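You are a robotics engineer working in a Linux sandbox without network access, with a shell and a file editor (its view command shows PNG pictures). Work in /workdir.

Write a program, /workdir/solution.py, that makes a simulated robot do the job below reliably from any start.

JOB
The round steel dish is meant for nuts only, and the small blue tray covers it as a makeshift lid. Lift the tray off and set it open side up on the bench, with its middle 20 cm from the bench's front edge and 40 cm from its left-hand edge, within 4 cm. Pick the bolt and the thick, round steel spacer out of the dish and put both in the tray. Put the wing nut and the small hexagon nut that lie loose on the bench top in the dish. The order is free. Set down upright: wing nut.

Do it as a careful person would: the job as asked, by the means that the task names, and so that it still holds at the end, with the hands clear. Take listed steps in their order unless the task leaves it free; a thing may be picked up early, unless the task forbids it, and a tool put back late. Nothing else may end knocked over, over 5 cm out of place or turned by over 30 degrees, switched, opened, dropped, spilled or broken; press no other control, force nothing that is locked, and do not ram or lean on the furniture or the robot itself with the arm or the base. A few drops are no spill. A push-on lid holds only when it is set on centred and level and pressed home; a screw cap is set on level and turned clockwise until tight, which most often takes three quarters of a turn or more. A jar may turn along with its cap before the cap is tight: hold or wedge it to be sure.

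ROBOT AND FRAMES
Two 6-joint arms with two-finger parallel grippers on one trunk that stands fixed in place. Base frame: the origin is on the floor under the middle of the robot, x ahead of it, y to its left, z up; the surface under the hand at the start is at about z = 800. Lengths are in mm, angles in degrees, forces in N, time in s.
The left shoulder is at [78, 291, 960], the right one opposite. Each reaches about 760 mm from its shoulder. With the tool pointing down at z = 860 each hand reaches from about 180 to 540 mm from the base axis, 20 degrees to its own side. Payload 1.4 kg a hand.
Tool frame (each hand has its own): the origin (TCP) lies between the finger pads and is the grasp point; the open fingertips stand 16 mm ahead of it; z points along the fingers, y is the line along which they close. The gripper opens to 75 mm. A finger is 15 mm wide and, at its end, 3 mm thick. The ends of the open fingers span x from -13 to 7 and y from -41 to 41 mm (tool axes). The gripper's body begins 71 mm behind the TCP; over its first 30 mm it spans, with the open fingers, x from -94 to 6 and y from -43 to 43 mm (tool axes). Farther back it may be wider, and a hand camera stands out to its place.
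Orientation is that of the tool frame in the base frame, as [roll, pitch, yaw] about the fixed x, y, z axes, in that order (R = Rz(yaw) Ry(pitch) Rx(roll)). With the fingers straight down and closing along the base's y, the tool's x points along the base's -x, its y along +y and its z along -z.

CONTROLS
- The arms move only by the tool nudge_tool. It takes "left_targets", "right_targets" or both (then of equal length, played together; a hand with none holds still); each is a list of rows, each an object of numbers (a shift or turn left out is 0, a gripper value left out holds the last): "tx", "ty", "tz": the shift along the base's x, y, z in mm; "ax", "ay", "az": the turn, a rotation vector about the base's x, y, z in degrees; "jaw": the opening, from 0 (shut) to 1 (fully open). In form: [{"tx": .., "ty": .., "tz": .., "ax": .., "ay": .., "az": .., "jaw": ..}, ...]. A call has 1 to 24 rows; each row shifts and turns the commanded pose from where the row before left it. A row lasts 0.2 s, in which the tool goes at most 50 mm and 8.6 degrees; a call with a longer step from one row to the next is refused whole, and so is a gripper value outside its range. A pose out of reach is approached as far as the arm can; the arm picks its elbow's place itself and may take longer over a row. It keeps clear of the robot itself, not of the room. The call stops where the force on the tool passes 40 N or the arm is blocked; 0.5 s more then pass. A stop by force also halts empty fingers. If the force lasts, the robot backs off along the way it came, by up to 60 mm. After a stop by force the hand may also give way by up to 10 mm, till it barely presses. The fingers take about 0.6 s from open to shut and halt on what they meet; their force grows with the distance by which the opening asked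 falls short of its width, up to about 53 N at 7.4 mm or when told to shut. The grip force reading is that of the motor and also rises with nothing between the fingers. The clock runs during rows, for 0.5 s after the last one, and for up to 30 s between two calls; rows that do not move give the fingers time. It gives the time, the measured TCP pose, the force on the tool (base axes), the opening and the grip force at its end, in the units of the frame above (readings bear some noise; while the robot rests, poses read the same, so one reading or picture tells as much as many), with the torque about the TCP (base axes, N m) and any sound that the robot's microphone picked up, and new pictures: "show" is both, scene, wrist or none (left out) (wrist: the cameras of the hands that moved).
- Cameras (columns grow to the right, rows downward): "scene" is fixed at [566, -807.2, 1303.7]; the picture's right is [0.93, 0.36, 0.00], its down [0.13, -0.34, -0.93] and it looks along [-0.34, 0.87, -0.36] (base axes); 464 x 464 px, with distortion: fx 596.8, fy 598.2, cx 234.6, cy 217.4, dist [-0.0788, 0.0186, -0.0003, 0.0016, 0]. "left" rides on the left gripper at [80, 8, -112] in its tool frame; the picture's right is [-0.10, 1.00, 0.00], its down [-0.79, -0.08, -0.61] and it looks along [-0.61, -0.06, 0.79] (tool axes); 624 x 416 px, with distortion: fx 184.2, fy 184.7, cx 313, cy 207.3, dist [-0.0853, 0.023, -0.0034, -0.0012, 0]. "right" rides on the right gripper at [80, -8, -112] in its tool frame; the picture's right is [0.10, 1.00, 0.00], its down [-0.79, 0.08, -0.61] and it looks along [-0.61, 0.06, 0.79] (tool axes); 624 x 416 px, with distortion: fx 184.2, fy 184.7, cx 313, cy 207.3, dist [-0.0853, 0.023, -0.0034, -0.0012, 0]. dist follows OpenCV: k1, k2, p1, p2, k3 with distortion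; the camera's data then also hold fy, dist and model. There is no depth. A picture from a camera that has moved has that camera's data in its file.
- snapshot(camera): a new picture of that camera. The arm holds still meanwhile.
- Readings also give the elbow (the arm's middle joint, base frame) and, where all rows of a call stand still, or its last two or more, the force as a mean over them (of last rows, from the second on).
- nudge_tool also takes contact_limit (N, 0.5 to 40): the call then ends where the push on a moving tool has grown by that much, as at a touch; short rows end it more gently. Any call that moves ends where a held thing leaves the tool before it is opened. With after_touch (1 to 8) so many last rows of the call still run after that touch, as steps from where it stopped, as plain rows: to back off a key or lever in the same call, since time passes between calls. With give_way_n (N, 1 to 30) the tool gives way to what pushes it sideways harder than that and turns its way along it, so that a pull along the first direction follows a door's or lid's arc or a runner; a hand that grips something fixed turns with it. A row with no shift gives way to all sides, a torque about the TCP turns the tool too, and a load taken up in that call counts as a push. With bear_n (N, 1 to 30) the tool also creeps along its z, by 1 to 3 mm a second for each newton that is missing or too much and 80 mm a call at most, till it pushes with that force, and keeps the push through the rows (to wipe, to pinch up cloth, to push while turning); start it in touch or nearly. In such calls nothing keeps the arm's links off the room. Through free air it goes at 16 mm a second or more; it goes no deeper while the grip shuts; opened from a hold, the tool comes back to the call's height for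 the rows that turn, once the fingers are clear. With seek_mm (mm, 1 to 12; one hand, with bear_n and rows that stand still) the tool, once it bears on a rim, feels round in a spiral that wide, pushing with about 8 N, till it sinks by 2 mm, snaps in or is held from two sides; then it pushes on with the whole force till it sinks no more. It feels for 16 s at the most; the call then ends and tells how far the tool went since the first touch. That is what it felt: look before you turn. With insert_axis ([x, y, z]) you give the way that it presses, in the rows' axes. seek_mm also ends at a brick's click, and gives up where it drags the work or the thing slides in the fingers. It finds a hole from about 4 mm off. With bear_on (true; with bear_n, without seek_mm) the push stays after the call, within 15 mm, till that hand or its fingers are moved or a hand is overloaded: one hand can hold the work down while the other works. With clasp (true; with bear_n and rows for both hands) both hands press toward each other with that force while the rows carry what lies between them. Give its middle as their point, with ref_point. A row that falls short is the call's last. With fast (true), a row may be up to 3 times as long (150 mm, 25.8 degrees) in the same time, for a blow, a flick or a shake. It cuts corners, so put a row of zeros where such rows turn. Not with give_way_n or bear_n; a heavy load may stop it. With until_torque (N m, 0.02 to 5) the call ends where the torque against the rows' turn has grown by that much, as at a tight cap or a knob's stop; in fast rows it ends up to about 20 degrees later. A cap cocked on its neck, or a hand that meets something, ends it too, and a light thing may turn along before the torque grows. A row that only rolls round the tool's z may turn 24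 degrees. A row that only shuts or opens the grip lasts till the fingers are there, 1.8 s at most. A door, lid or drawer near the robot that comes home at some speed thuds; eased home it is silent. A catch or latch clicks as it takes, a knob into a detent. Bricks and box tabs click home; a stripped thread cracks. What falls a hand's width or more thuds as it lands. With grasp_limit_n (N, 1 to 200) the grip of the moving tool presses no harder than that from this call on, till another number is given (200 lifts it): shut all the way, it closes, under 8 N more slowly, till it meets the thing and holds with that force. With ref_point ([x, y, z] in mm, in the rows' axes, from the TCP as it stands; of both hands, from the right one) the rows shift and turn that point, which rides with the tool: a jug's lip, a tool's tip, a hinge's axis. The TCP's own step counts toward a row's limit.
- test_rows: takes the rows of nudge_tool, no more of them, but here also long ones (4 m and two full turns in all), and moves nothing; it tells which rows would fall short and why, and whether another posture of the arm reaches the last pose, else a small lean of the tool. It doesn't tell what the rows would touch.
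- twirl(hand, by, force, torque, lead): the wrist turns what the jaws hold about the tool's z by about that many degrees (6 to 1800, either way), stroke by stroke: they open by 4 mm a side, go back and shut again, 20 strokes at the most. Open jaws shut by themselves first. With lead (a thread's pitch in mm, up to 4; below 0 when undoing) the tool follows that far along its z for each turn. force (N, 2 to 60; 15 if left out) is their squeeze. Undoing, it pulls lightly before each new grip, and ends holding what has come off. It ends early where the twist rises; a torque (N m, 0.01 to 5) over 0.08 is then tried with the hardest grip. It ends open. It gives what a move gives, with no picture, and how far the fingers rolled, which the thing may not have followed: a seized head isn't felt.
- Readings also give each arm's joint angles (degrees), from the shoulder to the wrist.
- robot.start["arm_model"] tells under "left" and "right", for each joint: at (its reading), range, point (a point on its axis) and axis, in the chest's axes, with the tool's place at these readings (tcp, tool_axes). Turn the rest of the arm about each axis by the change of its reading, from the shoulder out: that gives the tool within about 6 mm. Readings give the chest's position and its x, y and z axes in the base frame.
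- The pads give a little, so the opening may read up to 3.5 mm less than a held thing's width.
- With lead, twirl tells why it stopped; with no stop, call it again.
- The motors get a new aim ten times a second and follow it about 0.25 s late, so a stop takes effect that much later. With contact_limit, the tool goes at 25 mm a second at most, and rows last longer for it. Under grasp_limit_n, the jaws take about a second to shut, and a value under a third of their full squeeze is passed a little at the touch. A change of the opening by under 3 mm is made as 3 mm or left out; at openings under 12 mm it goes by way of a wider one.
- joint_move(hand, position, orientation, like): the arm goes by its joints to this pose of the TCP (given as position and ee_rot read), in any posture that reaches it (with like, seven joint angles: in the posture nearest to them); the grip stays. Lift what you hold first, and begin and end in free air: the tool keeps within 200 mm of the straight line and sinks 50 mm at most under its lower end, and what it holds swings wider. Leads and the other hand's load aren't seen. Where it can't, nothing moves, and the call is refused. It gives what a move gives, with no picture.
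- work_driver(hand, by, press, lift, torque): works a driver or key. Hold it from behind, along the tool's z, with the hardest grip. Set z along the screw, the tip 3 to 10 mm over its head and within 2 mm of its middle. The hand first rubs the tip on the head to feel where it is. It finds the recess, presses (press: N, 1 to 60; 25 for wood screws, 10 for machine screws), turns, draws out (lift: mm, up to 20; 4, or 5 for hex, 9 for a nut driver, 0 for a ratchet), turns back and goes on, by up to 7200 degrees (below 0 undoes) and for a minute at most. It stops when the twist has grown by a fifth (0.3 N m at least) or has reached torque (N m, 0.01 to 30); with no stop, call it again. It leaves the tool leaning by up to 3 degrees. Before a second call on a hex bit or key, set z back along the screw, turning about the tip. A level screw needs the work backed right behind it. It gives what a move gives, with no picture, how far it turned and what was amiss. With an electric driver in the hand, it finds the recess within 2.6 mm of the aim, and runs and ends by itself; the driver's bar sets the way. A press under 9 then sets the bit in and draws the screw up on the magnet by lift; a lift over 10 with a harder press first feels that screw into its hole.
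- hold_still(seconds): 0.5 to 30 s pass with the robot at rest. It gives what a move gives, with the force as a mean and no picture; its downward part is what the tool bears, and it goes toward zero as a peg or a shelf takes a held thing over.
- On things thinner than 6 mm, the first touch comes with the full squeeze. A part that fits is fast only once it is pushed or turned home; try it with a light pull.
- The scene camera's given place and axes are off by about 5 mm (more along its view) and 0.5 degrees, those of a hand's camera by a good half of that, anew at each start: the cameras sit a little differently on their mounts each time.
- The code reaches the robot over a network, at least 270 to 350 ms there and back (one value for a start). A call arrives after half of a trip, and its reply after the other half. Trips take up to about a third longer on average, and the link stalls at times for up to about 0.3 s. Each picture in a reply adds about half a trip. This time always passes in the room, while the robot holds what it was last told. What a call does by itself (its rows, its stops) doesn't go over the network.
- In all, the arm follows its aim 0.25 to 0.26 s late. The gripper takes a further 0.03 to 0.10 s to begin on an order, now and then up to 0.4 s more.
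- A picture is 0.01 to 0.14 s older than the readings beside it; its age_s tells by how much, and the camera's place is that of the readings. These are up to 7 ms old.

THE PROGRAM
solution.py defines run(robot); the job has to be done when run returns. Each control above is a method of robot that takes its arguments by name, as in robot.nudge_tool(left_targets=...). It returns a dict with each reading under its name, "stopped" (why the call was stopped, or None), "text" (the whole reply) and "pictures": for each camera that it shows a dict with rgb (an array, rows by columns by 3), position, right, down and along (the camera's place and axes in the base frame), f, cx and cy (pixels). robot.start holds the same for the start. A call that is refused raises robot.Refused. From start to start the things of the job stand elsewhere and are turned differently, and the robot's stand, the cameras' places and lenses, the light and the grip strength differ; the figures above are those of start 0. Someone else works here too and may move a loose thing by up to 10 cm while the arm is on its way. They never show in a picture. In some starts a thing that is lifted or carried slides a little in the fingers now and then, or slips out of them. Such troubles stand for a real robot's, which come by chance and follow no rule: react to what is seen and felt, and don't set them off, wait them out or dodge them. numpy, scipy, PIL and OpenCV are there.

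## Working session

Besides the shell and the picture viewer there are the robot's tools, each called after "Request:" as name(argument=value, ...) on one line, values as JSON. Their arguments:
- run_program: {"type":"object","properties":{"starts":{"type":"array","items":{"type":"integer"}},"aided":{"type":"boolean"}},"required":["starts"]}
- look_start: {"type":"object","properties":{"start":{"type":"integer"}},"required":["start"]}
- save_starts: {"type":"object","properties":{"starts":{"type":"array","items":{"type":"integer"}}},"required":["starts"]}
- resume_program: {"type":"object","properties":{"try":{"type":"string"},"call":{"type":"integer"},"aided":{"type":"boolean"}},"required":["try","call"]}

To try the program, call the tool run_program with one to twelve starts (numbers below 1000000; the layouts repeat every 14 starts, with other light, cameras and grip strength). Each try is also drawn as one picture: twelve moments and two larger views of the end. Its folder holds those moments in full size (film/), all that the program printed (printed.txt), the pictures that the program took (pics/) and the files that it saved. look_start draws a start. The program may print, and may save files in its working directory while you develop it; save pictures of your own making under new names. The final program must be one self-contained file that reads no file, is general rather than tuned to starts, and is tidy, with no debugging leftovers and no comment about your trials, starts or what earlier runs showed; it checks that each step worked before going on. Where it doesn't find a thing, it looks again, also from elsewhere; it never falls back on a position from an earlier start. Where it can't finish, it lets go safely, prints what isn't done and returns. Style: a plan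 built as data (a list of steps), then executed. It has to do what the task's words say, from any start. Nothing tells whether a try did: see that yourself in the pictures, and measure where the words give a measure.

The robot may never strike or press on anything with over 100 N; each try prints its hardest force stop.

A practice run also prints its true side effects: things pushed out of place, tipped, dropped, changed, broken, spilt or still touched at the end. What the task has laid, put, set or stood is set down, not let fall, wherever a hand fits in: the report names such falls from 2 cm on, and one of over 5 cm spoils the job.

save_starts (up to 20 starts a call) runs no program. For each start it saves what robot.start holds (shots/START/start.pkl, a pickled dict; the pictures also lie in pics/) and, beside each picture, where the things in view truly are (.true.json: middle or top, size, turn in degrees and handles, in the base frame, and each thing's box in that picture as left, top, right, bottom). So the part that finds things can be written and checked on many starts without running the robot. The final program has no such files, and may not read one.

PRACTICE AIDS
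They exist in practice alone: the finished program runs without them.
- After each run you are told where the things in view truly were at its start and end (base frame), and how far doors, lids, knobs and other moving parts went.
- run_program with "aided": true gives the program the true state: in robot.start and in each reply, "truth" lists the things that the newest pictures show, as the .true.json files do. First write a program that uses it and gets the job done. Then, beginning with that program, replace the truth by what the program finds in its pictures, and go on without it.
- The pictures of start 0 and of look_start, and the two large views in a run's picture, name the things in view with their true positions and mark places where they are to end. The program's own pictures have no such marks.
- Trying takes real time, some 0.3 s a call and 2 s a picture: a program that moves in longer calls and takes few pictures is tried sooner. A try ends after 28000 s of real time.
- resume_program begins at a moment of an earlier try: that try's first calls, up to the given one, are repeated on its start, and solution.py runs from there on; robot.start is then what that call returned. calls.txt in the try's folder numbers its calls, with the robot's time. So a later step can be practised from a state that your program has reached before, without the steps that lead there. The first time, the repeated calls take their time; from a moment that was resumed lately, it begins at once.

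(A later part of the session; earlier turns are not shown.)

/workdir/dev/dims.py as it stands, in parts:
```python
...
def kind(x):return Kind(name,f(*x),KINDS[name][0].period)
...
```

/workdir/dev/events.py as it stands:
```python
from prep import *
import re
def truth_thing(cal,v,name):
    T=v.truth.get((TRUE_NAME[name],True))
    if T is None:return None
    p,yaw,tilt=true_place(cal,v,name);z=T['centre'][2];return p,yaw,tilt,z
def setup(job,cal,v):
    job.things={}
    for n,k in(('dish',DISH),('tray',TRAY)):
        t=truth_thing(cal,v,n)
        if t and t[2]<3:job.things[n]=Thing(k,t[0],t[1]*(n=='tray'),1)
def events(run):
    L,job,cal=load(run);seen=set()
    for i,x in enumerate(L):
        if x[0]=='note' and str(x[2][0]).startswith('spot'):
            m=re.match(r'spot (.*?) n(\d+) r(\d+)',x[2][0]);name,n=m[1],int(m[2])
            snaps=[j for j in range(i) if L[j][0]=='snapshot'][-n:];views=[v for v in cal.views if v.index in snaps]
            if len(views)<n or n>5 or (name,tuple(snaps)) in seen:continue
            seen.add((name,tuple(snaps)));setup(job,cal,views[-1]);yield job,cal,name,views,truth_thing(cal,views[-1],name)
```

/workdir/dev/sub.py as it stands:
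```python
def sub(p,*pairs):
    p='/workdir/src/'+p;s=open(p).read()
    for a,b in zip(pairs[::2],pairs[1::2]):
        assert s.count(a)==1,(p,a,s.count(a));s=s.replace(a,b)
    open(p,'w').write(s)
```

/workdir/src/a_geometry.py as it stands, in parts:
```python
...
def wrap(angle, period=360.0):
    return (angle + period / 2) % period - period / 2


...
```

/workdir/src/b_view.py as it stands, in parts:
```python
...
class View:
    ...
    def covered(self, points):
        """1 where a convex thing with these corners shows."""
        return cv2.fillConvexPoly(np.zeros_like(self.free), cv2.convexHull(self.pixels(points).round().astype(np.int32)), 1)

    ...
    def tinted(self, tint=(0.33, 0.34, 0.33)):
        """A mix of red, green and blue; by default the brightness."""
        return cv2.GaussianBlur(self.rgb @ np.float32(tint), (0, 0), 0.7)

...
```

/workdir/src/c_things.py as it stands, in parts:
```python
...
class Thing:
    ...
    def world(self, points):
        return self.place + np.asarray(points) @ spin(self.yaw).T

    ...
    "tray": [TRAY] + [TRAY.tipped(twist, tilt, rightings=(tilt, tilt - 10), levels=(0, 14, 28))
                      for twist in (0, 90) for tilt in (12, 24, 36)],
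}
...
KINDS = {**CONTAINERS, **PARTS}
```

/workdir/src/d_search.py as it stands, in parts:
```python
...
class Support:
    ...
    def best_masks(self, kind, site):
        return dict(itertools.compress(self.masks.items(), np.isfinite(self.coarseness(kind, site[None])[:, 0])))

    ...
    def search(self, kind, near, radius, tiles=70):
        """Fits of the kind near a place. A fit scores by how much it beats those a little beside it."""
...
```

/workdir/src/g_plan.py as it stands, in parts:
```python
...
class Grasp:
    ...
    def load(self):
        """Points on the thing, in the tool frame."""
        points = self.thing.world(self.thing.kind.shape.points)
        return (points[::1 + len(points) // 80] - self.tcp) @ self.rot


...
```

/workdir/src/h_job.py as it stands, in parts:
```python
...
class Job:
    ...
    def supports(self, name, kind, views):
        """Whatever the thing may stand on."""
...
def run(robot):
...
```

```bash
cd /workdir/dev; python3 - <<'E'
from sub import sub
sub('c_things.py',"""                      for twist in (0, 90) for tilt in (12, 24, 36)],""","""                      for twist, tilt in ((0, 12), (0, 24), (90, 35))],""")
E
export OMP_NUM_THREADS=1 OPENBLAS_NUM_THREADS=1
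cat > t_tray.py <<'E'
from events import *
from multiprocessing import Pool
def filling(thing,masks):
    inside=outside=0
    both=either=0
    for view,mask in masks.items():
        hull=view.covered(thing.world(thing.kind.shape.points));near=cv2.dilate(hull,np.ones((25,25),np.uint8))*mask>0
        image=view.tinted(thing.kind.tint)[near];hull=hull[near]>0
        if hull.sum()<20 or (~hull).sum()<20:continue
        blue=image>0.35*np.median(image[hull])+0.65*np.median(image[~hull])
        both+=(blue&hull).sum();either+=(blue|hull).sum()
    return both/max(either,1)
def one(run):
    L,job,cal=load(run);out=[];V=cal.views[-5:];setup(job,cal,V[-1]);job.things.pop('tray',0);p,yaw,tilt,z=truth_thing(cal,V[-1],'tray')
    for views in (V[:2],V[2:],V[:1],V[3:4]):
        t0=time.time();f=[(t.score,filling(t,s.best_masks(k,t.place)),k.twist,k.tilt,s.z,(t.place-p)[:2].round(),round(wrap(t.yaw+k.twist-yaw,180))) for k in KINDS['tray'] for s in job.supports('tray',k,views) for t in sorted(s.search(k,p,170),key=lambda t:-t.score)[:1]]
        f.sort(key=lambda x:-x[0]);out.append(f'{run[-2:]} tilt{tilt} n{len(views)} {time.time()-t0:.0f}s '+' | '.join('%.2f f%.2f %d/%d %d %s %d'%x for x in f[:3]))
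    return out
if __name__=='__main__':
    with Pool(2) as P:
        for r in P.map(one,['016_start%d'%k for k in range(58,68)],1):print('\n'.join(r))
E
python3 t_tray.py
```

```text
58 tilt0 n2 8s 1.21 f0.96 0/0 800 [ 2. -2.] 0 | 0.62 f0.82 0/12 800 [ 14. -14.] 9 | 0.53 f0.65 0/12 814 [  1. -22.] -10
58 tilt0 n3 7s 0.85 f0.94 0/0 800 [ 1. -2.] 0 | 0.54 f0.63 90/35 814 [-42.  19.] -1 | 0.52 f0.64 90/35 828 [-17.  28.] 0
58 tilt0 n1 5s 1.04 f0.93 0/12 800 [ 2. -6.] 3 | 1.01 f0.96 0/0 800 [ 2. -1.] 0 | 0.75 f0.00 0/12 814 [-6. -8.] 3
58 tilt0 n1 5s 0.49 f0.46 0/24 814 [ 23. 168.] 39 | 0.29 f0.55 0/12 828 [ 18. 162.] -45 | 0.28 f0.36 0/0 842 [-15. 159.] 32
59 tilt12 n2 8s 0.82 f0.94 0/12 828 [-2.  2.] 0 | 0.77 f0.85 0/24 814 [-1. -2.] -3 | 0.65 f0.74 0/12 814 [ 1. -2.] 1
59 tilt12 n3 10s 0.88 f0.96 0/12 828 [0. 3.] 0 | 0.64 f0.82 0/12 814 [  9. -12.] 0 | 0.52 f0.80 90/35 814 [  8. -18.] 6
59 tilt12 n1 4s 0.76 f0.82 90/35 800 [ 24. -13.] 15 | 0.71 f0.95 0/12 828 [1. 1.] 1 | 0.61 f0.69 0/24 800 [ 49. -37.] -83
59 tilt12 n1 5s 0.62 f0.96 0/12 828 [0. 3.] 0 | 0.61 f0.83 0/12 814 [5. 1.] -1 | 0.58 f0.75 0/24 814 [-41. -32.] -79
60 tilt12 n2 7s 1.14 f0.96 0/12 828 [-1. -1.] 0 | 0.95 f0.84 0/24 814 [-1. -6.] -1 | 0.62 f0.00 0/24 800 [13. -6.] 0
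60 tilt12 n3 9s 1.14 f0.95 0/12 828 [-2.  0.] 0 | 0.93 f0.90 0/0 842 [-2. -6.] 2 | 0.84 f0.90 0/24 814 [-2.  2.] -3
60 tilt12 n1 4s 1.06 f0.97 0/12 828 [-1. -1.] 0 | 0.93 f0.87 0/24 814 [-1. -3.] -1 | 0.76 f0.88 0/12 814 [ 0. -6.] 1
60 tilt12 n1 5s 0.89 f0.96 0/12 828 [-2.  2.] 0 | 0.52 f0.88 0/24 814 [-3. 11.] -3 | 0.50 f0.93 0/0 842 [ 2. -9.] 8
61 tilt12 n2 7s 0.80 f0.93 0/12 828 [-1.  2.] 0 | 0.52 f0.81 0/12 814 [11. 11.] 0 | 0.47 f0.61 0/12 800 [ 30. -18.] -78
61 tilt12 n3 10s 0.74 f0.91 0/12 828 [-1.  3.] 0 | 0.60 f0.79 0/12 814 [ 18. -18.] 2 | 0.43 f0.85 0/24 814 [0. 3.] -6
61 tilt12 n1 4s 0.84 f0.93 0/12 828 [-1.  2.] 0 | 0.61 f0.66 0/12 800 [ 56. -32.] -87 | 0.42 f0.46 90/35 814 [ 48. -18.] 15
61 tilt12 n1 5s 0.68 f0.90 0/12 828 [-1.  3.] 0 | 0.65 f0.87 0/12 814 [16. -4.] 0 | 0.51 f0.75 0/24 828 [ -6. -25.] -16
62 tilt0 n2 9s 0.89 f0.93 0/0 800 [0. 0.] 0 | 0.53 f0.77 90/35 800 [-5.  3.] -2 | 0.47 f0.83 0/12 800 [-6.  5.] 6
62 tilt0 n3 10s 0.97 f0.95 0/0 800 [0. 2.] 1 | 0.58 f0.87 0/12 800 [-10.   6.] 11 | 0.46 f0.75 90/35 800 [-6. 18.] 15
62 tilt0 n1 5s 0.79 f0.95 0/0 800 [0. 0.] 0 | 0.62 f0.89 0/12 800 [-6.  2.] 3 | 0.52 f0.72 0/24 800 [ 6. 25.] -6
62 tilt0 n1 4s 0.80 f0.90 0/0 800 [  2. -43.] 89 | 0.75 f0.77 0/12 814 [  0. -18.] -87 | 0.66 f0.80 0/12 800 [-13.  12.] 7
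63 tilt0 n2 8s 1.13 f0.92 0/0 842 [0. 1.] 0 | 0.70 f0.76 0/12 814 [11.  4.] 7 | 0.66 f0.83 90/35 814 [ 6. -2.] 0
63 tilt0 n3 12s 1.04 f0.95 0/0 842 [0. 0.] 0 | 0.62 f0.88 0/12 828 [  0. -12.] 2 | 0.60 f0.87 90/35 814 [5. 0.] -1
63 tilt0 n1 4s 1.00 f0.95 0/0 842 [0. 0.] 0 | 0.79 f0.87 90/35 814 [ 6. -2.] 0 | 0.77 f0.88 0/12 828 [ 1. -8.] 6
63 tilt0 n1 4s 0.91 f0.93 0/0 842 [0. 0.] 0 | 0.74 f0.86 0/12 828 [  0. -11.] 2 | 0.67 f0.79 0/12 814 [  2. -13.] 2
64 tilt0 n2 6s 1.06 f0.95 0/0 842 [-2.  3.] 0 | 0.74 f0.80 0/12 814 [2. 7.] 1 | 0.60 f0.81 0/12 828 [-2. -7.] 8
64 tilt0 n3 11s 1.07 f0.94 0/0 842 [-2.  2.] 0 | 0.45 f0.15 0/24 828 [160. -57.] -86 | 0.39 f0.69 0/12 814 [ 31. -29.] -89
64 tilt0 n1 5s 1.17 f0.96 0/0 842 [-2.  3.] 0 | 0.80 f0.84 0/12 828 [-2. -7.] 8 | 0.79 f0.88 0/12 814 [ 6. 10.] 7
64 tilt0 n1 4s 0.97 f0.96 0/0 842 [-2.  3.] 1 | 0.60 f0.80 0/12 814 [ 30. -26.] -89 | 0.50 f0.74 0/12 828 [ 17. -27.] -89
65 tilt0 n2 7s 1.06 f0.96 0/0 842 [ 0. -2.] 0 | 0.84 f0.88 0/12 828 [ 1. -3.] -3 | 0.84 f0.80 90/35 800 [19.  1.] -3
65 tilt0 n3 11s 1.08 f0.96 0/0 842 [0. 0.] 0 | 0.77 f0.97 0/24 800 [25.  2.] -30 | 0.66 f0.87 0/12 828 [  5. -21.] 14
65 tilt0 n1 4s 0.88 f0.97 0/0 842 [ 0. -2.] 0 | 0.76 f0.87 90/35 800 [16. -6.] 2 | 0.76 f0.87 0/12 828 [ 1. -3.] -3
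65 tilt0 n1 5s 0.77 f0.97 0/24 800 [25.  2.] -30 | 0.75 f0.96 0/0 842 [0. 0.] 2 | 0.63 f0.90 0/12 828 [  4. -26.] 12
66 tilt0 n2 7s 1.29 f0.97 0/0 800 [ 0. -2.] 1 | 0.67 f0.87 0/12 800 [-6.  0.] -5 | 0.55 f0.79 90/35 800 [-5. -5.] -4
66 tilt0 n3 10s 1.10 f0.95 0/0 800 [ 1. -2.] 1 | 0.76 f0.68 90/35 828 [-27.  20.] 1 | 0.70 f0.88 0/12 800 [-14.   0.] 16
66 tilt0 n1 5s 1.15 f0.97 0/0 800 [ 1. -2.] 1 | 0.71 f0.84 0/12 800 [-9. -9.] 11 | 0.61 f0.70 0/12 814 [-19.  -7.] -5
66 tilt0 n1 5s 0.92 f0.95 0/0 800 [ 1. -2.] 1 | 0.73 f0.74 90/35 814 [-11.  11.] 1 | 0.67 f0.83 0/12 814 [-31.   7.] -12
67 tilt25 n2 7s 1.07 f0.94 0/12 814 [-2.  6.] -2 | 0.98 f0.97 0/24 800 [-2.  3.] 1 | 0.75 f0.88 0/0 800 [0. 7.] 1
67 tilt25 n3 10s 1.16 f0.97 0/24 800 [0. 4.] -2 | 0.58 f0.56 90/35 814 [39. 26.] -89 | 0.44 f0.79 0/12 800 [ 21. -19.] 70
67 tilt25 n1 4s 0.84 f0.95 0/24 800 [0. 2.] 0 | 0.70 f0.91 0/12 800 [4. 3.] -4 | 0.68 f0.88 0/0 800 [6. 3.] -5
67 tilt25 n1 5s 0.48 f0.46 90/35 814 [ 59. 117.] -11 | 0.43 f0.36 0/12 814 [ 20. 108.] -66 | 0.40 f0.62 0/24 814 [ 48. 131.] 2
```

```bash
cd /workdir && ls && wc -l src/*.py && cat src/a_geometry.py src/b_view.py
```

```text
__pycache__
dev
old
pics
runs
shots
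solution.py
src
start0
tools_list.py
view
  171 src/a_geometry.py
  133 src/b_view.py
  223 src/c_things.py
  124 src/d_search.py
  246 src/e_calib.py
  108 src/f_motion.py
  132 src/g_plan.py
  327 src/h_job.py
 1464 total
import contextlib
import functools
import itertools
from dataclasses import dataclass, replace

import cv2
import numpy as np
from scipy import ndimage
from scipy.optimize import least_squares
from scipy.spatial import ConvexHull, KDTree
from scipy.spatial.transform import Rotation

HANDS = ("left", "right")
SIDE = {"left": 1.0, "right": -1.0}
BENCH_Z = 800.0
UP = np.array([0.0, 0.0, 1.0])
FULL_GAP = 75.0
TIP = 16.0  # the fingertips stand this far ahead of the TCP
STAND = (168.0, 872.0)  # how far ahead and how high the robot's own stand reaches
CAMERA = np.array([80.0, 0.0, -112.0])  # about where a hand's camera sits in the tool frame


class Trouble(Exception):
    """A step did not work out."""


# ---------------------------------------------------------------- geometry


def unit(v):
    return v / np.linalg.norm(v, axis=-1, keepdims=True)


def turn(vector):
    """Rotation matrices of rotation vectors given in degrees."""
    return Rotation.from_rotvec(vector, degrees=True).as_matrix()


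def turn_vector(matrix):
    return Rotation.from_matrix(matrix).as_rotvec(degrees=True)


def spin(yaw):
    return turn(np.multiply.outer(yaw, UP))


def apply(matrices, vectors):
    return np.einsum("...ij,...j->...i", matrices, vectors)


def attitude(yaw, lean=0.0, roll=0.0):
    """Fingers down and camera facing yaw; lean swings the fingertips ahead, roll to the left."""
    angles = np.stack(np.broadcast_arrays(yaw, np.negative(lean), roll), -1)
    return Rotation.from_euler("ZYX", angles, degrees=True).as_matrix() @ np.diag([-1.0, 1.0, -1.0])


def bearing(vector):
    return np.degrees(np.arctan2(vector[..., 1], vector[..., 0]))


def wrap(angle, period=360.0):
    return (angle + period / 2) % period - period / 2


def grid(*axes):
    """All combinations of the values, one to a row."""
    return np.stack(np.meshgrid(*axes, indexing="ij"), -1).reshape(-1, len(axes)).astype(float)


def steps(half_width, step):
    return np.arange(-int(half_width / step), int(half_width / step) + 1) * step


# ---------------------------------------------------------------- kinematics


class Chain:
    """One arm's kinematics, as the motors read them and as they truly are."""

    # The errors of the readings, with their expected values and spreads.
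    OFFSETS, SHIFT, MOUNT, SAG = slice(0, 6), slice(6, 9), slice(9, 12), slice(12, 15)
    EXPECTED = np.array([0, -0.3, 0, 0, 0, 0, 0, 0, 2, 0, 0, 0, 0.3, 0.2, 1.3])
    SPREAD = np.array([0.5, 0.4, 0.4, 3.5, 2.5, 3, 5, 5, 5, 0.3, 0.3, 0.3, 0.15, 0.2, 0.7])
    MARGIN = np.array([[5, 5, 36, 5, 25, 8], [5, 5, 12, 3, 25, 8]])  # kept from the joints' ends

    def __init__(self, start, hand):
        model, chest = start["arm_model"][hand], np.array(start["chest position"])
        self.hand = hand
        moving = [i for i, axis in enumerate(model["axis"]) if any(axis)]
        self.at, self.axes, self.points, ranges = (
            np.array(model[key])[moving] for key in ("at", "axis", "point", "range"))
        self.axes, self.points = unit(self.axes), self.points + chest
        self.low, self.high = ranges[:, 0] + self.MARGIN[0], ranges[:, 1] - self.MARGIN[1]
        self.tcp = model["tcp"] + chest
        self.tool = turn(turn_vector(np.transpose(model["tool_axes"])))
        self.errors = self.EXPECTED.copy()
        self.mount_shift = np.zeros(3)

    def about(self, joint, degrees):
        """Rotation matrices about a joint's axis."""
        cross, angle = np.cross(np.eye(3), self.axes[joint]), np.radians(degrees)[..., None, None]
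        return np.eye(3) + np.sin(angle) * cross + (1 - np.cos(angle)) * (cross @ cross)

    def angle(self, joint, a, b):
        """The turn about a joint's axis that takes direction a to b."""
        axis = self.axes[joint]
        return np.degrees(np.arctan2(np.cross(a, b) @ axis, (a * b).sum(-1) - (a @ axis) * (b @ axis)))

    def forward(self, q):
        """The tool's axes and place, and each joint's axis and place, by the motors."""
        axes, points = [], []
        rot, shift = np.broadcast_to(np.eye(3), q.shape[:-1] + (3, 3)), 0.0
        for k in range(6):
            axes.append(rot @ self.axes[k])
            points.append(rot @ self.points[k] + shift)
            rot = rot @ self.about(k, q[..., k] - self.at[k])
            shift = points[-1] - rot @ self.points[k]
        return rot @ self.tool, rot @ self.tcp + shift, np.stack(axes, -2), np.stack(points, -2)

    def backward(self, rot, tcp):
        """The joint angles of tool poses, elbow up. Joints 1 to 3 are parallel; 4 and 5 cross."""
        base, shoulder, elbow, wrist, hand = *self.points[:4], self.points[5]
        crossing = hand + self.axes[5] * ((self.points[4] - hand) @ self.axes[5])
        moved = rot @ self.tool.T
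        target = tcp + moved @ (crossing - self.tcp) - base
        swing = self.angle(0, crossing - base, target)
        undo = self.about(0, -swing)
        moved, target = undo @ moved, base + apply(undo, target)
        pitch = self.angle(1, np.cross(self.axes[1], self.axes[5]), np.cross(self.axes[1], moved @ self.axes[5]))
        moved = self.about(1, -pitch) @ moved
        tilt = self.angle(4, self.axes[5], moved @ self.axes[5])
        roll = self.angle(5, self.axes[4], self.about(4, -tilt) @ moved @ self.axes[4])
        span = target - self.about(1, pitch) @ (crossing - wrist) - shoulder
        upper, fore = elbow - shoulder, wrist - elbow
        cosine = ((span ** 2).sum(-1) - upper @ upper - fore @ fore) / (2 * np.linalg.norm(upper) * np.linalg.norm(fore))
        bend = np.degrees(np.arccos(cosine.clip(-1, 1))) - self.angle(1, upper, fore)
        lift = self.angle(1, upper + self.about(1, bend) @ fore, span)
        return wrap(self.at + np.stack([swing, lift, bend, pitch - lift - bend, tilt, roll], -1))

    def bias(self, q, errors):
        """How far the joints are off their readings, by offsets and sag."""
        _, tcp, axes, points = self.forward(q)
        weight_at = 0.8 * points[..., 5, :] + 0.2 * tcp
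        levers = np.cross(axes, weight_at[..., None, :] - points)[..., 2] / 300
        return errors[self.OFFSETS] - np.r_[0, errors[self.SAG], 0, 0] * levers

    def shift(self, errors):
        """The shift that leaves the TCP's reading nearly right with the arm straight ahead."""
        ahead = self.at * [0, 1, 1, 1, 1, 0]
        plain, bent = self.forward(np.array([ahead, ahead + errors[self.OFFSETS]]))[1]
        return errors[self.SHIFT] + plain - bent

    def true(self, q, errors=None):
        """The tool's true axes and place at these joint readings."""
        errors = self.errors if errors is None else errors
        rot, tcp = self.forward(q + self.bias(q, errors))[:2]
        return rot, tcp + self.shift(errors)

    def inverse(self, rot, tcp):
        """Joint readings for true tool poses, and by how many degrees they stay inside the margins."""
        q = self.backward(rot, tcp - self.shift(self.errors))
        q = q - self.bias(q - self.errors[self.OFFSETS], self.errors)
        both = np.array([q, self.backward(rot, tcp)])
        return q, np.minimum(both - self.low, self.high - both).min((0, -1))

    def joints(self, reply):
        """The joint angles that go with a reply's pose reading."""
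        rot = Rotation.from_euler("xyz", reply[self.hand + "_ee_rot"], degrees=True).as_matrix()
        return self.backward(rot, np.array(reply[self.hand + "_position"]))


# ---------------------------------------------------------------- pictures

# A finger's outline in the tool frame: z, x of its slanted front edge, and its thickness.
FINGER = np.array([[16, -6, 2.6], [8, -13, 3.8], [0, -17.5, 5], [-10, -23.5, 6.7],
                   [-28, -35, 13.6], [-50, -60, 23], [-71, -90, 23]], float)
FINGER_BACK = 6.5


def finger_points(gap, side):
    """The corners of one finger's cross sections."""
    return np.array([[x, side * (gap / 2 + y), z] for z, front, thickness in FINGER
                     for x, y in ((front, 0), (FINGER_BACK, 0), (FINGER_BACK, thickness))])


def sample(image, pixels):
    """The image's values at these places, interpolated."""
    count = pixels.size // 2
    padded = np.zeros((count // 1024 + 1, 1024, 2), np.float32)
    padded.reshape(-1, 2)[:count] = pixels.reshape(-1, 2)
    values = cv2.remap(image, padded, None, cv2.INTER_LINEAR)
    return values.reshape((-1,) + image.shape[2:])[:count].reshape(pixels.shape[:-1] + image.shape[2:])


def steepest(image, pixels, normals, reach):
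    """Where the image falls most steeply along each normal, and how steeply."""
    along = steps(reach + 0.5, 0.25)
    profile = sample(image, pixels[:, None] + along[:, None] * normals[:, None])
    fall = profile[:, :-4] - profile[:, 4:]
    fall = ndimage.gaussian_filter1d(fall, 1.5, axis=1)
    best, rows = fall.argmax(1).clip(1, fall.shape[1] - 2), np.arange(len(fall))
    before, peak, after = (fall[rows, best + k] for k in (-1, 0, 1))
    offset = along[best + 2] + 0.125 * (before - after) / np.minimum(before - 2 * peak + after, -1e-6)
    is_peak = (peak >= before) & (peak >= after)
    return pixels + (offset * is_peak)[:, None] * normals, peak * is_peak


class View:
    """A hand camera's picture, with the best estimate of where it was taken."""

    def __init__(self, reply, chain):
        picture = reply["pictures"][chain.hand]
        self.chain, self.q = chain, chain.joints(reply)
        self.gap = reply[chain.hand + "_finger_gap"]
        self.rgb = np.ascontiguousarray(picture["rgb"], np.uint8)
        self.white = float(np.percentile(self.rgb.mean(2), 90))
        self.focal = np.array([picture["f"], picture["fy"]])
        self.centre = np.array([picture["cx"], picture["cy"]])
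        self.dist = np.array(picture["dist"], float)
        self.rot = turn(turn_vector(np.transpose([picture[key] for key in ("right", "down", "along")])))
        self.place = np.array(picture["position"], float)
        tool, tcp = chain.forward(self.q)[:2]
        self.mount_rot, self.mount_place = tool.T @ self.rot, tool.T @ (self.place - tcp)
        self.slack = np.zeros(6)  # this picture's own small turn and shift
        self.free = self.unhidden()

    def unlikeness(self, other):
        return np.linalg.norm(self.place - other.place) + 4 * np.linalg.norm(turn_vector(self.rot @ other.rot.T))

    def coarseness(self, points):
        """How poorly the points show: their distance, and more where the look is flat or far off the middle."""
        sight = unit(points - self.place)
        squareness = -sight[..., 2] * np.sqrt((sight @ self.rot[:, 2]).clip(0))
        return np.linalg.norm(points - self.place, axis=-1) / squareness.clip(0.01)

    def image_of(self, local):
        """The pixels of points given in the camera's axes."""
        k1, k2, p1, p2, k3 = self.dist
        depth = np.maximum(local[..., 2], 0.3 * np.linalg.norm(local, axis=-1))
        x, y = local[..., 0] / depth, local[..., 1] / depth
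        r2 = x * x + y * y
        gain = 1 + r2 * (k1 + r2 * (k2 + r2 * k3))
        return self.centre + self.focal * np.stack([x * gain + 2 * p1 * x * y + p2 * (r2 + 2 * x * x),
                                                    y * gain + 2 * p2 * x * y + p1 * (r2 + 2 * y * y)], -1)

    def pixels(self, points):
        return self.image_of((points - self.place) @ self.rot)

    def tool_pixels(self, points, shift=None):
        shift = self.chain.mount_shift if shift is None else shift
        return self.image_of((points - self.mount_place - shift) @ self.mount_rot)

    def rays(self, pixels):
        """Unit rays through the pixels, in the camera's axes."""
        flat = cv2.undistortPointsIter(((pixels - self.centre) / self.focal)[:, None], np.eye(3), self.dist,
                                       None, None, (cv2.TERM_CRITERIA_COUNT, 30, 0))[:, 0]
        return unit(np.c_[flat, np.ones(len(flat))])

    def unhidden(self, margin=4):
        """1 where the hand's own gripper does not hide the scene."""
        hidden = np.zeros(self.rgb.shape[:2], np.uint8)
        parts = [finger_points(self.gap, side)[k:k + 6] for side in (-1, 1) for k in range(0, 18, 3)]
        parts += [grid([-94, FINGER_BACK], [-52, 52], [-68, -101]), grid([-80, -10], [-36, 36], [-101, -150])]
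        for part in parts:
            cv2.fillConvexPoly(hidden, cv2.convexHull(self.tool_pixels(part).round().astype(np.int32)), 1)
        hidden[[0, -1]] = hidden[:, [0, -1]] = 1
        return (cv2.distanceTransform(1 - hidden, cv2.DIST_L2, 3) > margin).astype(np.uint8)

    def covered(self, points):
        """1 where a convex thing with these corners shows."""
        return cv2.fillConvexPoly(np.zeros_like(self.free), cv2.convexHull(self.pixels(points).round().astype(np.int32)), 1)

    def sees(self, pixels):
        return sample(self.free, pixels) > 0

    def tinted(self, tint=(0.33, 0.34, 0.33)):
        """A mix of red, green and blue; by default the brightness."""
        return cv2.GaussianBlur(self.rgb @ np.float32(tint), (0, 0), 0.7)

    def across(self, points, outward, tangent):
        """Pixels of points on an edge, and the edge's outward normals in the picture."""
        pixels = self.pixels(points)
        normals = unit(self.pixels(points + 0.5 * tangent) - pixels + 1e-9)[..., ::-1] * [1, -1]
        flip = ((self.pixels(points + 0.5 * outward) - pixels) * normals).sum(-1, keepdims=True) < 0
        return pixels, np.where(flip, -normals, normals)


def overhead(views, images, xs, ys, z):
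    """The images laid onto the level plane at z, with NaN where a view shows nothing."""
    points = grid(xs, ys, [z])
    layers = []
    for view, image in zip(views, images):
        pixels = view.pixels(points)
        layers.append(np.where(view.sees(pixels), sample(image, pixels), np.nan).reshape(len(xs), len(ys)))
    return np.array(layers)


def middle_layer(layers):
    """The median over the layers that show a place."""
    count = np.isfinite(layers).sum(0)[None]
    ordered = np.sort(layers, 0)
    return (np.take_along_axis(ordered, (count - 1) // 2, 0) + np.take_along_axis(ordered, count // 2, 0))[0] / 2
```

```bash
cd /workdir && cat src/c_things.py src/d_search.py
```

```text
# ---------------------------------------------------------------- the things

LEANS = (0, 5, 10, 15, 20, 25, 30, 35)


def ring(radius, z, sides=20):
    return spin(np.arange(sides) * 360 / sides + 180 / sides)[..., 0] * radius + z * UP


def oblong(length, width, corner, z):
    """A rectangle with rounded corners."""
    arc = ring(corner, z, 16)
    return arc + np.sign(arc) * [length / 2 - corner, width / 2 - corner, 0]


def along(corners, spacing):
    """Evenly spread points on a closed polygon, and its direction at each."""
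    ways = np.roll(corners, -1, 0) - corners
    ends = np.cumsum(np.linalg.norm(ways, axis=1))
    lengths = np.arange(spacing / 2, ends[-1], spacing)
    sides = np.searchsorted(ends, lengths)
    tangents = unit(ways)[sides]
    return corners[sides] + ways[sides] - tangents * (ends[sides] - lengths)[:, None], tangents


def disc(radius, step):
    points = grid(steps(radius, step), steps(radius, step), [0])
    return points[np.linalg.norm(points, axis=1) <= radius]


def foot(points):
    """The middle of the points as seen from above, at the height of the lowest."""
    return np.r_[(points.min(0) + points.max(0))[:2] / 2, points[:, 2].min()]


@dataclass(eq=False)
class Shape:
    """Short pieces of a thing's edges, with the normals of the two faces beside each."""

    points: np.ndarray
    pieces: np.ndarray
    faces: np.ndarray
    other_faces: np.ndarray

    @classmethod
    def of(cls, lumps, openings=(), spacing=1.3):
        """The edges of convex lumps and of level openings in their tops and undersides."""
        hulls, rows = [ConvexHull(lump) for lump in lumps], []
        for hull in hulls:
            normals = hull.equations[:, :3]
            for face, k in itertools.product(range(len(normals)), range(3)):
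                other = hull.neighbors[face, k]
                if face < other and normals[face] @ normals[other] < 0.9999:
                    a, b = hull.points[np.delete(hull.simplices[face], k)]
                    count = max(1, round(np.linalg.norm(b - a) / spacing))
                    points = a + np.outer(np.arange(0.5, count) / count, b - a)
                    for lump in hulls:
                        points = points[(points @ lump.equations[:, :3].T + lump.equations[:, 3]).max(1) > -0.01]
                    rows += [(point, (b - a) / count, normals[face], normals[other]) for point in points]
        for opening in openings:
            rows += [(point, spacing * tangent, UP if point[2] else -UP, np.zeros(3))
                     for point, tangent in zip(*along(opening, spacing))]
        return cls(*np.moveaxis(rows, 1, 0))

    def turned(self, rot):
        """The shape turned and set on its foot."""
        points = self.points @ rot.T
        return Shape(points - foot(points), self.pieces @ rot.T, self.faces @ rot.T, self.other_faces @ rot.T)

    def height(self):
        return self.points[:, 2].max()

    def shown(self, eye):
        """Which points lie on the outline, and which on any edge that shows, seen from these places."""
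        sight = eye[..., None, :] - self.points
        one, other = (sight * self.faces).sum(-1) > 0, (sight * self.other_faces).sum(-1) > 0
        is_sharp = (self.faces * self.other_faces).sum(1) < 0.8
        return (one != other) & self.other_faces.any(1), (one != other) | (one & is_sharp)


@dataclass(frozen=True)
class Grip:
    """A way to take a thing, in the thing's own frame."""

    at: tuple  # between the fingertips' lowest corners
    width: float
    headings: tuple  # of the hand
    cost: float = 0.0


@dataclass(eq=False)
class Kind:
    """What a thing is like, in one way of lying."""

    shape: Shape
    period: float  # a turn that leaves it looking the same
    par: float  # the score of a good fit
    grips: list = ()
    leans: tuple = LEANS  # of the hand that takes it
    rolls: tuple = (0, -7, 7, -14, 14)
    levels: tuple = (0,)  # how high above the bench its foot may be, outside a container
    walls: np.ndarray = None  # of a container
    floor: np.ndarray = None  # the edge of its floor
    spots: np.ndarray = None  # where things may lie in it
    tint: tuple = None  # the mix of red, green and blue in which it stands out
    upright: "Kind" = None  # of a tipped thing: as it should stand
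    twist: float = 0.0  # how it got from there: by this turn about its axis
    tilt: float = 0.0  # and then by this turn about y
    rightings: tuple = (0,)  # turns back about y from which it comes to stand

    @property
    def blur(self):
        return 0.5 if self.walls is None else 1.8

    def size(self):
        return np.ptp(self.shape.points, axis=0).max()

    def tipped(self, twist, tilt, **changes):
        """The same thing tipped. Unless others are given, it keeps the grips that close along y."""
        rot = turn([0, tilt, 0]) @ spin(twist)

        def moved(points):
            return None if points is None else points @ rot.T - foot(self.shape.points @ rot.T)

        grips = [replace(grip, at=tuple(moved(grip.at)), headings=(0, 180)) for grip in self.grips if twist in grip.headings]
        kind = replace(self, shape=self.shape.turned(rot), period=360, grips=grips, leans=steps(40, 10), rolls=(0,),
                       walls=moved(self.walls), floor=moved(self.floor), upright=self, twist=twist, tilt=tilt)
        return replace(kind, **changes)


@dataclass(eq=False)
class Thing:
    """A thing where it was seen: the middle of its foot and its turn."""

    kind: Kind
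    place: np.ndarray
    yaw: float
    score: float = 0.0

    def world(self, points):
        return self.place + np.asarray(points) @ spin(self.yaw).T

    def local(self, points):
        return (points - self.place) @ spin(self.yaw)

    @property
    def floor_z(self):
        return self.place[2] + self.kind.floor[:, 2].min()

    def covers(self, points, margin=0.0):
        """Which points lie within this container's floor, widened by the margin, as seen from above."""
        sides = ConvexHull(self.kind.floor[:, :2]).equations
        return (self.local(points)[..., :2] @ sides[:, :2].T + sides[:, 2]).max(-1) < margin

    def holds(self, thing):
        return abs(thing.place[2] - self.floor_z) < 1 and self.covers(thing.place)

    def overlaps(self, other):
        """Whether the middle of either part lies on the other one."""
        return any(np.linalg.norm((a.solid() - b.place)[:, :2], axis=1).min() < 6.5 for a, b in ((self, other), (other, self)))

    def rim(self):
        points = self.kind.shape.points
        return self.world(points[points[:, 2] > self.kind.shape.height - 0.5])

    def footprint(self):
        """Points that surely lie under the thing's low parts."""
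        points = self.kind.shape.points
        return self.world(0.7 * points[points[:, 2] < 10])

    def solid(self):
        return self.world(self.kind.shape.points if self.kind.walls is None else self.kind.walls)


def wing(side):
    outline = np.array([[4, 2.3], [11, 7], [17.2, 13.4], [18.2, 16.6], [17.5, 18.8], [13.7, 18.3], [4, 9]])
    return np.array([[side * x, y, z] for x, z in outline for y in (-1.3, 1.3)])


DISH = Kind(
    Shape.of([np.r_[ring(53, 0, 60), ring(75, 42, 60)]], [ring(62, 14, 60)], 5), period=0, par=0.38,
    walls=np.concatenate([ring(r, min(42, 14 + (r - 60) * 2.4), 240) for r in np.arange(60, 76, 1.5)]),
    floor=ring(62, 14), spots=disc(33, 8), tint=(-0.5, -0.5, 0))
TRAY = Kind(
    Shape.of([np.r_[oblong(125, 65, 5, 0), oblong(130, 70, 7, 16)]], [oblong(124, 64, 4, 16)], 4), period=180, par=0.55,
    grips=[Grip((x, y, 6), 3, (0, 180), abs(x) / 4) for x in steps(40, 20) for y in (-33.5, 33.5)]
    + [Grip((x, 0, 6), 3, (90, 270), 8) for x in (-63.5, 63.5)], rolls=(0,), levels=(0, 42),
    walls=np.concatenate([along(oblong(130 - d, 70 - d, 6, 16), 1.5)[0] for d in (0, 4, 8, 11)]),
    floor=oblong(120, 60, 4, 3.5), spots=grid(steps(42, 6), steps(6, 6), [0]), tint=(-1, 0, 1))
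BOLT = Kind(
    Shape.of([np.r_[ring(4, -28), ring(4, 22)], np.r_[ring(9.7, 22, 6), ring(9.7, 28, 6)]], (), 2).turned(turn([0, 90, 0])),
    period=360, par=0.5,
    grips=[Grip((x, 0, 1.5), 10, (0, 180), abs(x - 3) / 2) for x in (3, -5, 10, -13, -22)] + [Grip((25, 0, 3), 18, (0, 180), 15)])
SPACER = Kind(
    Shape.of([np.r_[ring(11, 0), ring(11, 15)]], [ring(5.5, 0), ring(5.5, 15)]), period=0, par=0.7,
    grips=[Grip((0, 0, 2), 22, tuple(range(0, 360, 15)))])
HEX_NUT = Kind(
    Shape.of([np.r_[ring(9.8, 0, 6), ring(9.8, 7.5, 6)]], [ring(4.2, 0), ring(4.2, 7.5)]).turned(spin(30)), period=60, par=0.62,
    grips=[Grip((0, 0, 0.5), 16, tuple(range(0, 360, 60)))])
WING_NUT = Kind(
    Shape.of([np.r_[ring(7.6, 0), ring(6.2, 9.5)], wing(1), wing(-1)], [ring(3.6, 0), ring(3.6, 9.5)]), period=180, par=0.63,
    grips=[Grip((0, 0, 0.5), 12, (0, 180)), Grip((0, 0, 0.5), 14, (-15, 15, 165, 195), 12), Grip((0, 0, 0.5), 37, (90, 270), 30)])

# Each thing's ways of lying, the proper one first.
CONTAINERS = {
    "dish": [DISH],
    "tray": [TRAY] + [TRAY.tipped(twist, tilt, rightings=(tilt, tilt - 10), levels=(0, 14, 28))
                      for twist, tilt in ((0, 12), (0, 24), (90, 35))],
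}
PARTS = {
    "bolt": [BOLT] + [BOLT.tipped(0, tilt, par=0.62, grips=BOLT.grips) for tilt in (-22, 22)],
    "spacer": [SPACER, SPACER.tipped(0, 90, period=180, par=0.6, rightings=(70, 55, -55, -70), grips=[
        Grip((0, 0, 3), 22, (0, 180)), Grip((0, 0, 3), 15, (90, 270))])],
    "hexagon nut": [HEX_NUT, HEX_NUT.tipped(90, 90, period=180, rightings=(65, 50, -50, -65), grips=[
        Grip((0, 0, 1), 18, (0, 180)), Grip((0, 0, 1), 8, (90, 270))])],
    "wing nut": [WING_NUT, WING_NUT.tipped(0, 50, rightings=(50, 40, 30), grips=[Grip((-8, 0, 0.5), 12, (0, 180))]),
                 WING_NUT.tipped(90, 108, rightings=(80, 70), grips=[
                     Grip((10, 0, 0), 37, (180,)), Grip((-2, 0, 0.5), 15, (90, 270), 10)])],
}
KINDS = {**CONTAINERS, **PARTS}

# ---------------------------------------------------------------- finding things


@functools.lru_cache(12)
def clues(view, blur):
    """For each pixel: its edge as a vector at twice the edge's angle, how busy it is, and a 1."""
    image = cv2.GaussianBlur(23 * np.sqrt(view.rgb + np.float32(10)), (0, 0), blur)
    dx, dy = (cv2.Scharr(image, -1, *order) / 32 for order in ((1, 0), (0, 1)))
    tensor = np.dstack([dy * dy - dx * dx, -2 * dx * dy, dx * dx + dy * dy]).reshape(*image.shape[:2], 3, 3).mean(3)
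    around = cv2.GaussianBlur(tensor, (0, 0), 0.8 + 1.2 * blur)
    scale = 0.3 * tensor[..., 2] + 0.7 * around[..., 2] + 2 * np.median(tensor[..., 2]) + 0.5
    crosswise = np.sqrt((around[..., 2] - np.hypot(around[..., 0], around[..., 1])).clip(0)) + 0.01
    busy = np.log(crosswise / np.median(crosswise) / 2 + 0.5)
    busy -= 0.5 * cv2.GaussianBlur(busy, (0, 0), 12)
    return np.dstack([tensor[..., 0] / scale, tensor[..., 1] / scale, busy, np.ones_like(busy)]).astype(np.float16)


def agreement(kind, masks, centre, offsets, rots):
    """For each offset from the centre and each turn: how well the edges agree, and how busy they are."""
    shape, sums = kind.shape, 0.0
    for view, mask in masks.items():
        turns, shown = np.nonzero(shape.shown((view.place - centre) @ rots)[1])
        points = centre + apply(rots[turns], shape.points[shown])
        pixels = view.pixels(points)
        moves = view.pixels(points + np.eye(3)[:, None]) - pixels
        ways = np.einsum("kc,ckp->kp", apply(rots[turns], shape.pieces[shown]), moves) @ [1, 1j]
        lengths = np.abs(ways) + 1e-6
        weights = np.c_[(ways ** 2).real / lengths, (ways ** 2).imag / lengths, lengths, lengths].astype(np.float32)
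        moves = np.tensordot(np.float32(offsets), np.float32(moves), 1)
        reach = np.abs(moves).max() + 2
        (left, top), (right, bottom) = np.int32(np.clip([pixels.min(0) - reach, pixels.max(0) + reach], 0,
                                                        np.flip(mask.shape) - 1) + [[0], [1]])
        patch = np.float32(clues(view, kind.blur)[top:bottom, left:right]) * mask[top:bottom, left:right, None]
        values = sample(patch, moves + np.float32(pixels - [left, top]))
        values *= weights
        sums = sums + np.add.reduceat(values, np.searchsorted(turns, np.arange(len(rots))), axis=1)
    seen = sums[..., 3] + 2 * kind.size
    return (sums[..., 0] + sums[..., 1]) / seen, sums[..., 2] / seen


def best_fit(kind, masks, centre, count, step, yaws):
    """The best of the turns, within so many steps of the centre."""
    offsets = grid(steps(count, 1), steps(count, 1), [0]) * step
    edges, busy = np.concatenate([agreement(kind, masks, centre, offsets, spin(yaws[k:k + 20]))
                                  for k in range(0, len(yaws), 20)], axis=2)
    scores = edges + 0.3 * busy * (kind.walls is None)
    site, k = np.unravel_index(scores.argmax(), scores.shape)
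    return Thing(kind, centre + offsets[site], yaws[k], scores[site, k])


class Support:
    """A level surface on which things may stand, and the parts of the pictures that show it."""

    def __init__(self, z, includes, views, window=None, hidden_by=()):
        self.z, self.includes = z, includes
        self.masks = {view: view.free * (1 if window is None else view.covered(window)) for view in views}
        for view, container in itertools.product(views, hidden_by):
            self.masks[view] *= 1 - view.covered(container.world(container.kind.shape.points))

    def coarseness(self, kind, sites):
        """How poorly each picture shows each site; infinite for all but the best few pictures."""
        points = sites[:, None] + ring(kind.size / 3, kind.shape.height / 2, 8)
        table = np.array([np.where(sample(mask, view.pixels(points)).mean(1) > 0.45, view.coarseness(sites), np.inf)
                          for view, mask in self.masks.items()])
        ranked = np.sort(table, 0)[:4]
        return np.where(table <= np.minimum(ranked[-1], 2 * ranked[0]).clip(0, 900), table, np.inf)

    def best_masks(self, kind, site):
        return dict(itertools.compress(self.masks.items(), np.isfinite(self.coarseness(kind, site[None])[:, 0])))

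    def promising(self, kind, sites, count):
        """The sites that have most of the thing's tint or, for small steel things, are busiest."""
        points = sites[:, None] + disc(kind.size / 3, kind.size / 12) + kind.shape.height / 2 * UP
        shows, values = np.isfinite(self.coarseness(kind, sites)), np.zeros(len(sites))
        for (view, mask), used in zip(self.masks.items(), shows):
            if used.any():
                image = view.tinted(kind.tint) / view.white if kind.tint else np.float32(clues(view, kind.blur)[..., 2])
                values[used] += sample((image - np.median(image)) * mask, view.pixels(points[used])).mean(1)
        seen = shows.any(0)
        return sites[seen][np.argsort(-values[seen] / shows.sum(0)[seen])[:count]]

    def search(self, kind, near, radius, tiles=70):
        """Fits of the kind near a place. A fit scores by how much it beats those a little beside it."""
        step, tiles = (1.5, tiles) if kind.walls is None else (4.0, tiles // 6)
        turn_step = np.degrees(4 * step / kind.size)
        yaws = np.linspace(0, kind.period, max(1, round(kind.period / turn_step)), endpoint=False)
        sites = near * [1, 1, 0] + self.z * UP + disc(radius + 5 * step, 10 * step)
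        rough = [best_fit(kind, self.best_masks(kind, site), site, 5, step, yaws)
                 for site in self.promising(kind, sites[self.includes(sites)], tiles)]
        found = []
        for thing in sorted(rough, key=lambda thing: -thing.score):
            masks = self.best_masks(kind, thing.place)
            if masks and len(found) < 6 and all(np.linalg.norm(thing.place - other.place) > 4 * step for other in found):
                for part in (0.7, 0.2):
                    yaws = thing.yaw + steps(2 if kind.period else 0, 1) * part * turn_step
                    thing = best_fit(kind, masks, thing.place, 3, part * step, yaws)
                thing.score -= agreement(kind, masks, thing.place, ring(0.3 * kind.size, 0, 24), spin([thing.yaw]))[0].max()
                thing.score /= kind.par
                found.append(thing)
        return [thing for thing in found if np.linalg.norm((thing.place - near)[:2]) < radius
                and (kind.walls is not None or self.includes(thing.footprint()).all())]

    def has_rival(self, thing, kinds):
        """Whether one of these kinds fits better where the thing was found."""
        return any(rival.score > thing.score and rival.overlaps(thing)
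                   for kind in kinds for rival in self.search(kind, thing.place, max(kind.size, thing.kind.size) / 2, 6))


def find_clutter(views, floor, things):
    """Points on the large, dark or coloured things that stand on these level points of the bench."""
    points = floor[..., None, :] + np.arange(5.0, 50, 6)[:, None] * UP
    seen, foreign = np.zeros((2,) + points.shape[:-1])
    for view in views:
        below = view.pixels(floor.reshape(-1, 3))
        colour = np.percentile(sample(view.rgb, below[view.sees(below)]), 70, axis=0)
        pixels = view.pixels(points)
        shown = view.sees(pixels)
        seen += shown
        foreign += shown * sample(((view.rgb / colour).min(2) < 0.45).astype(np.float32), pixels)
    filled = np.logical_and.accumulate((seen >= 2) & (foreign > 0.7 * seen), axis=-1)
    for thing in things:
        filled[thing.covers(floor, 30)] = False
    return points[filled & ndimage.binary_opening(filled[..., 0], np.ones((8, 8)))[..., None]]
```

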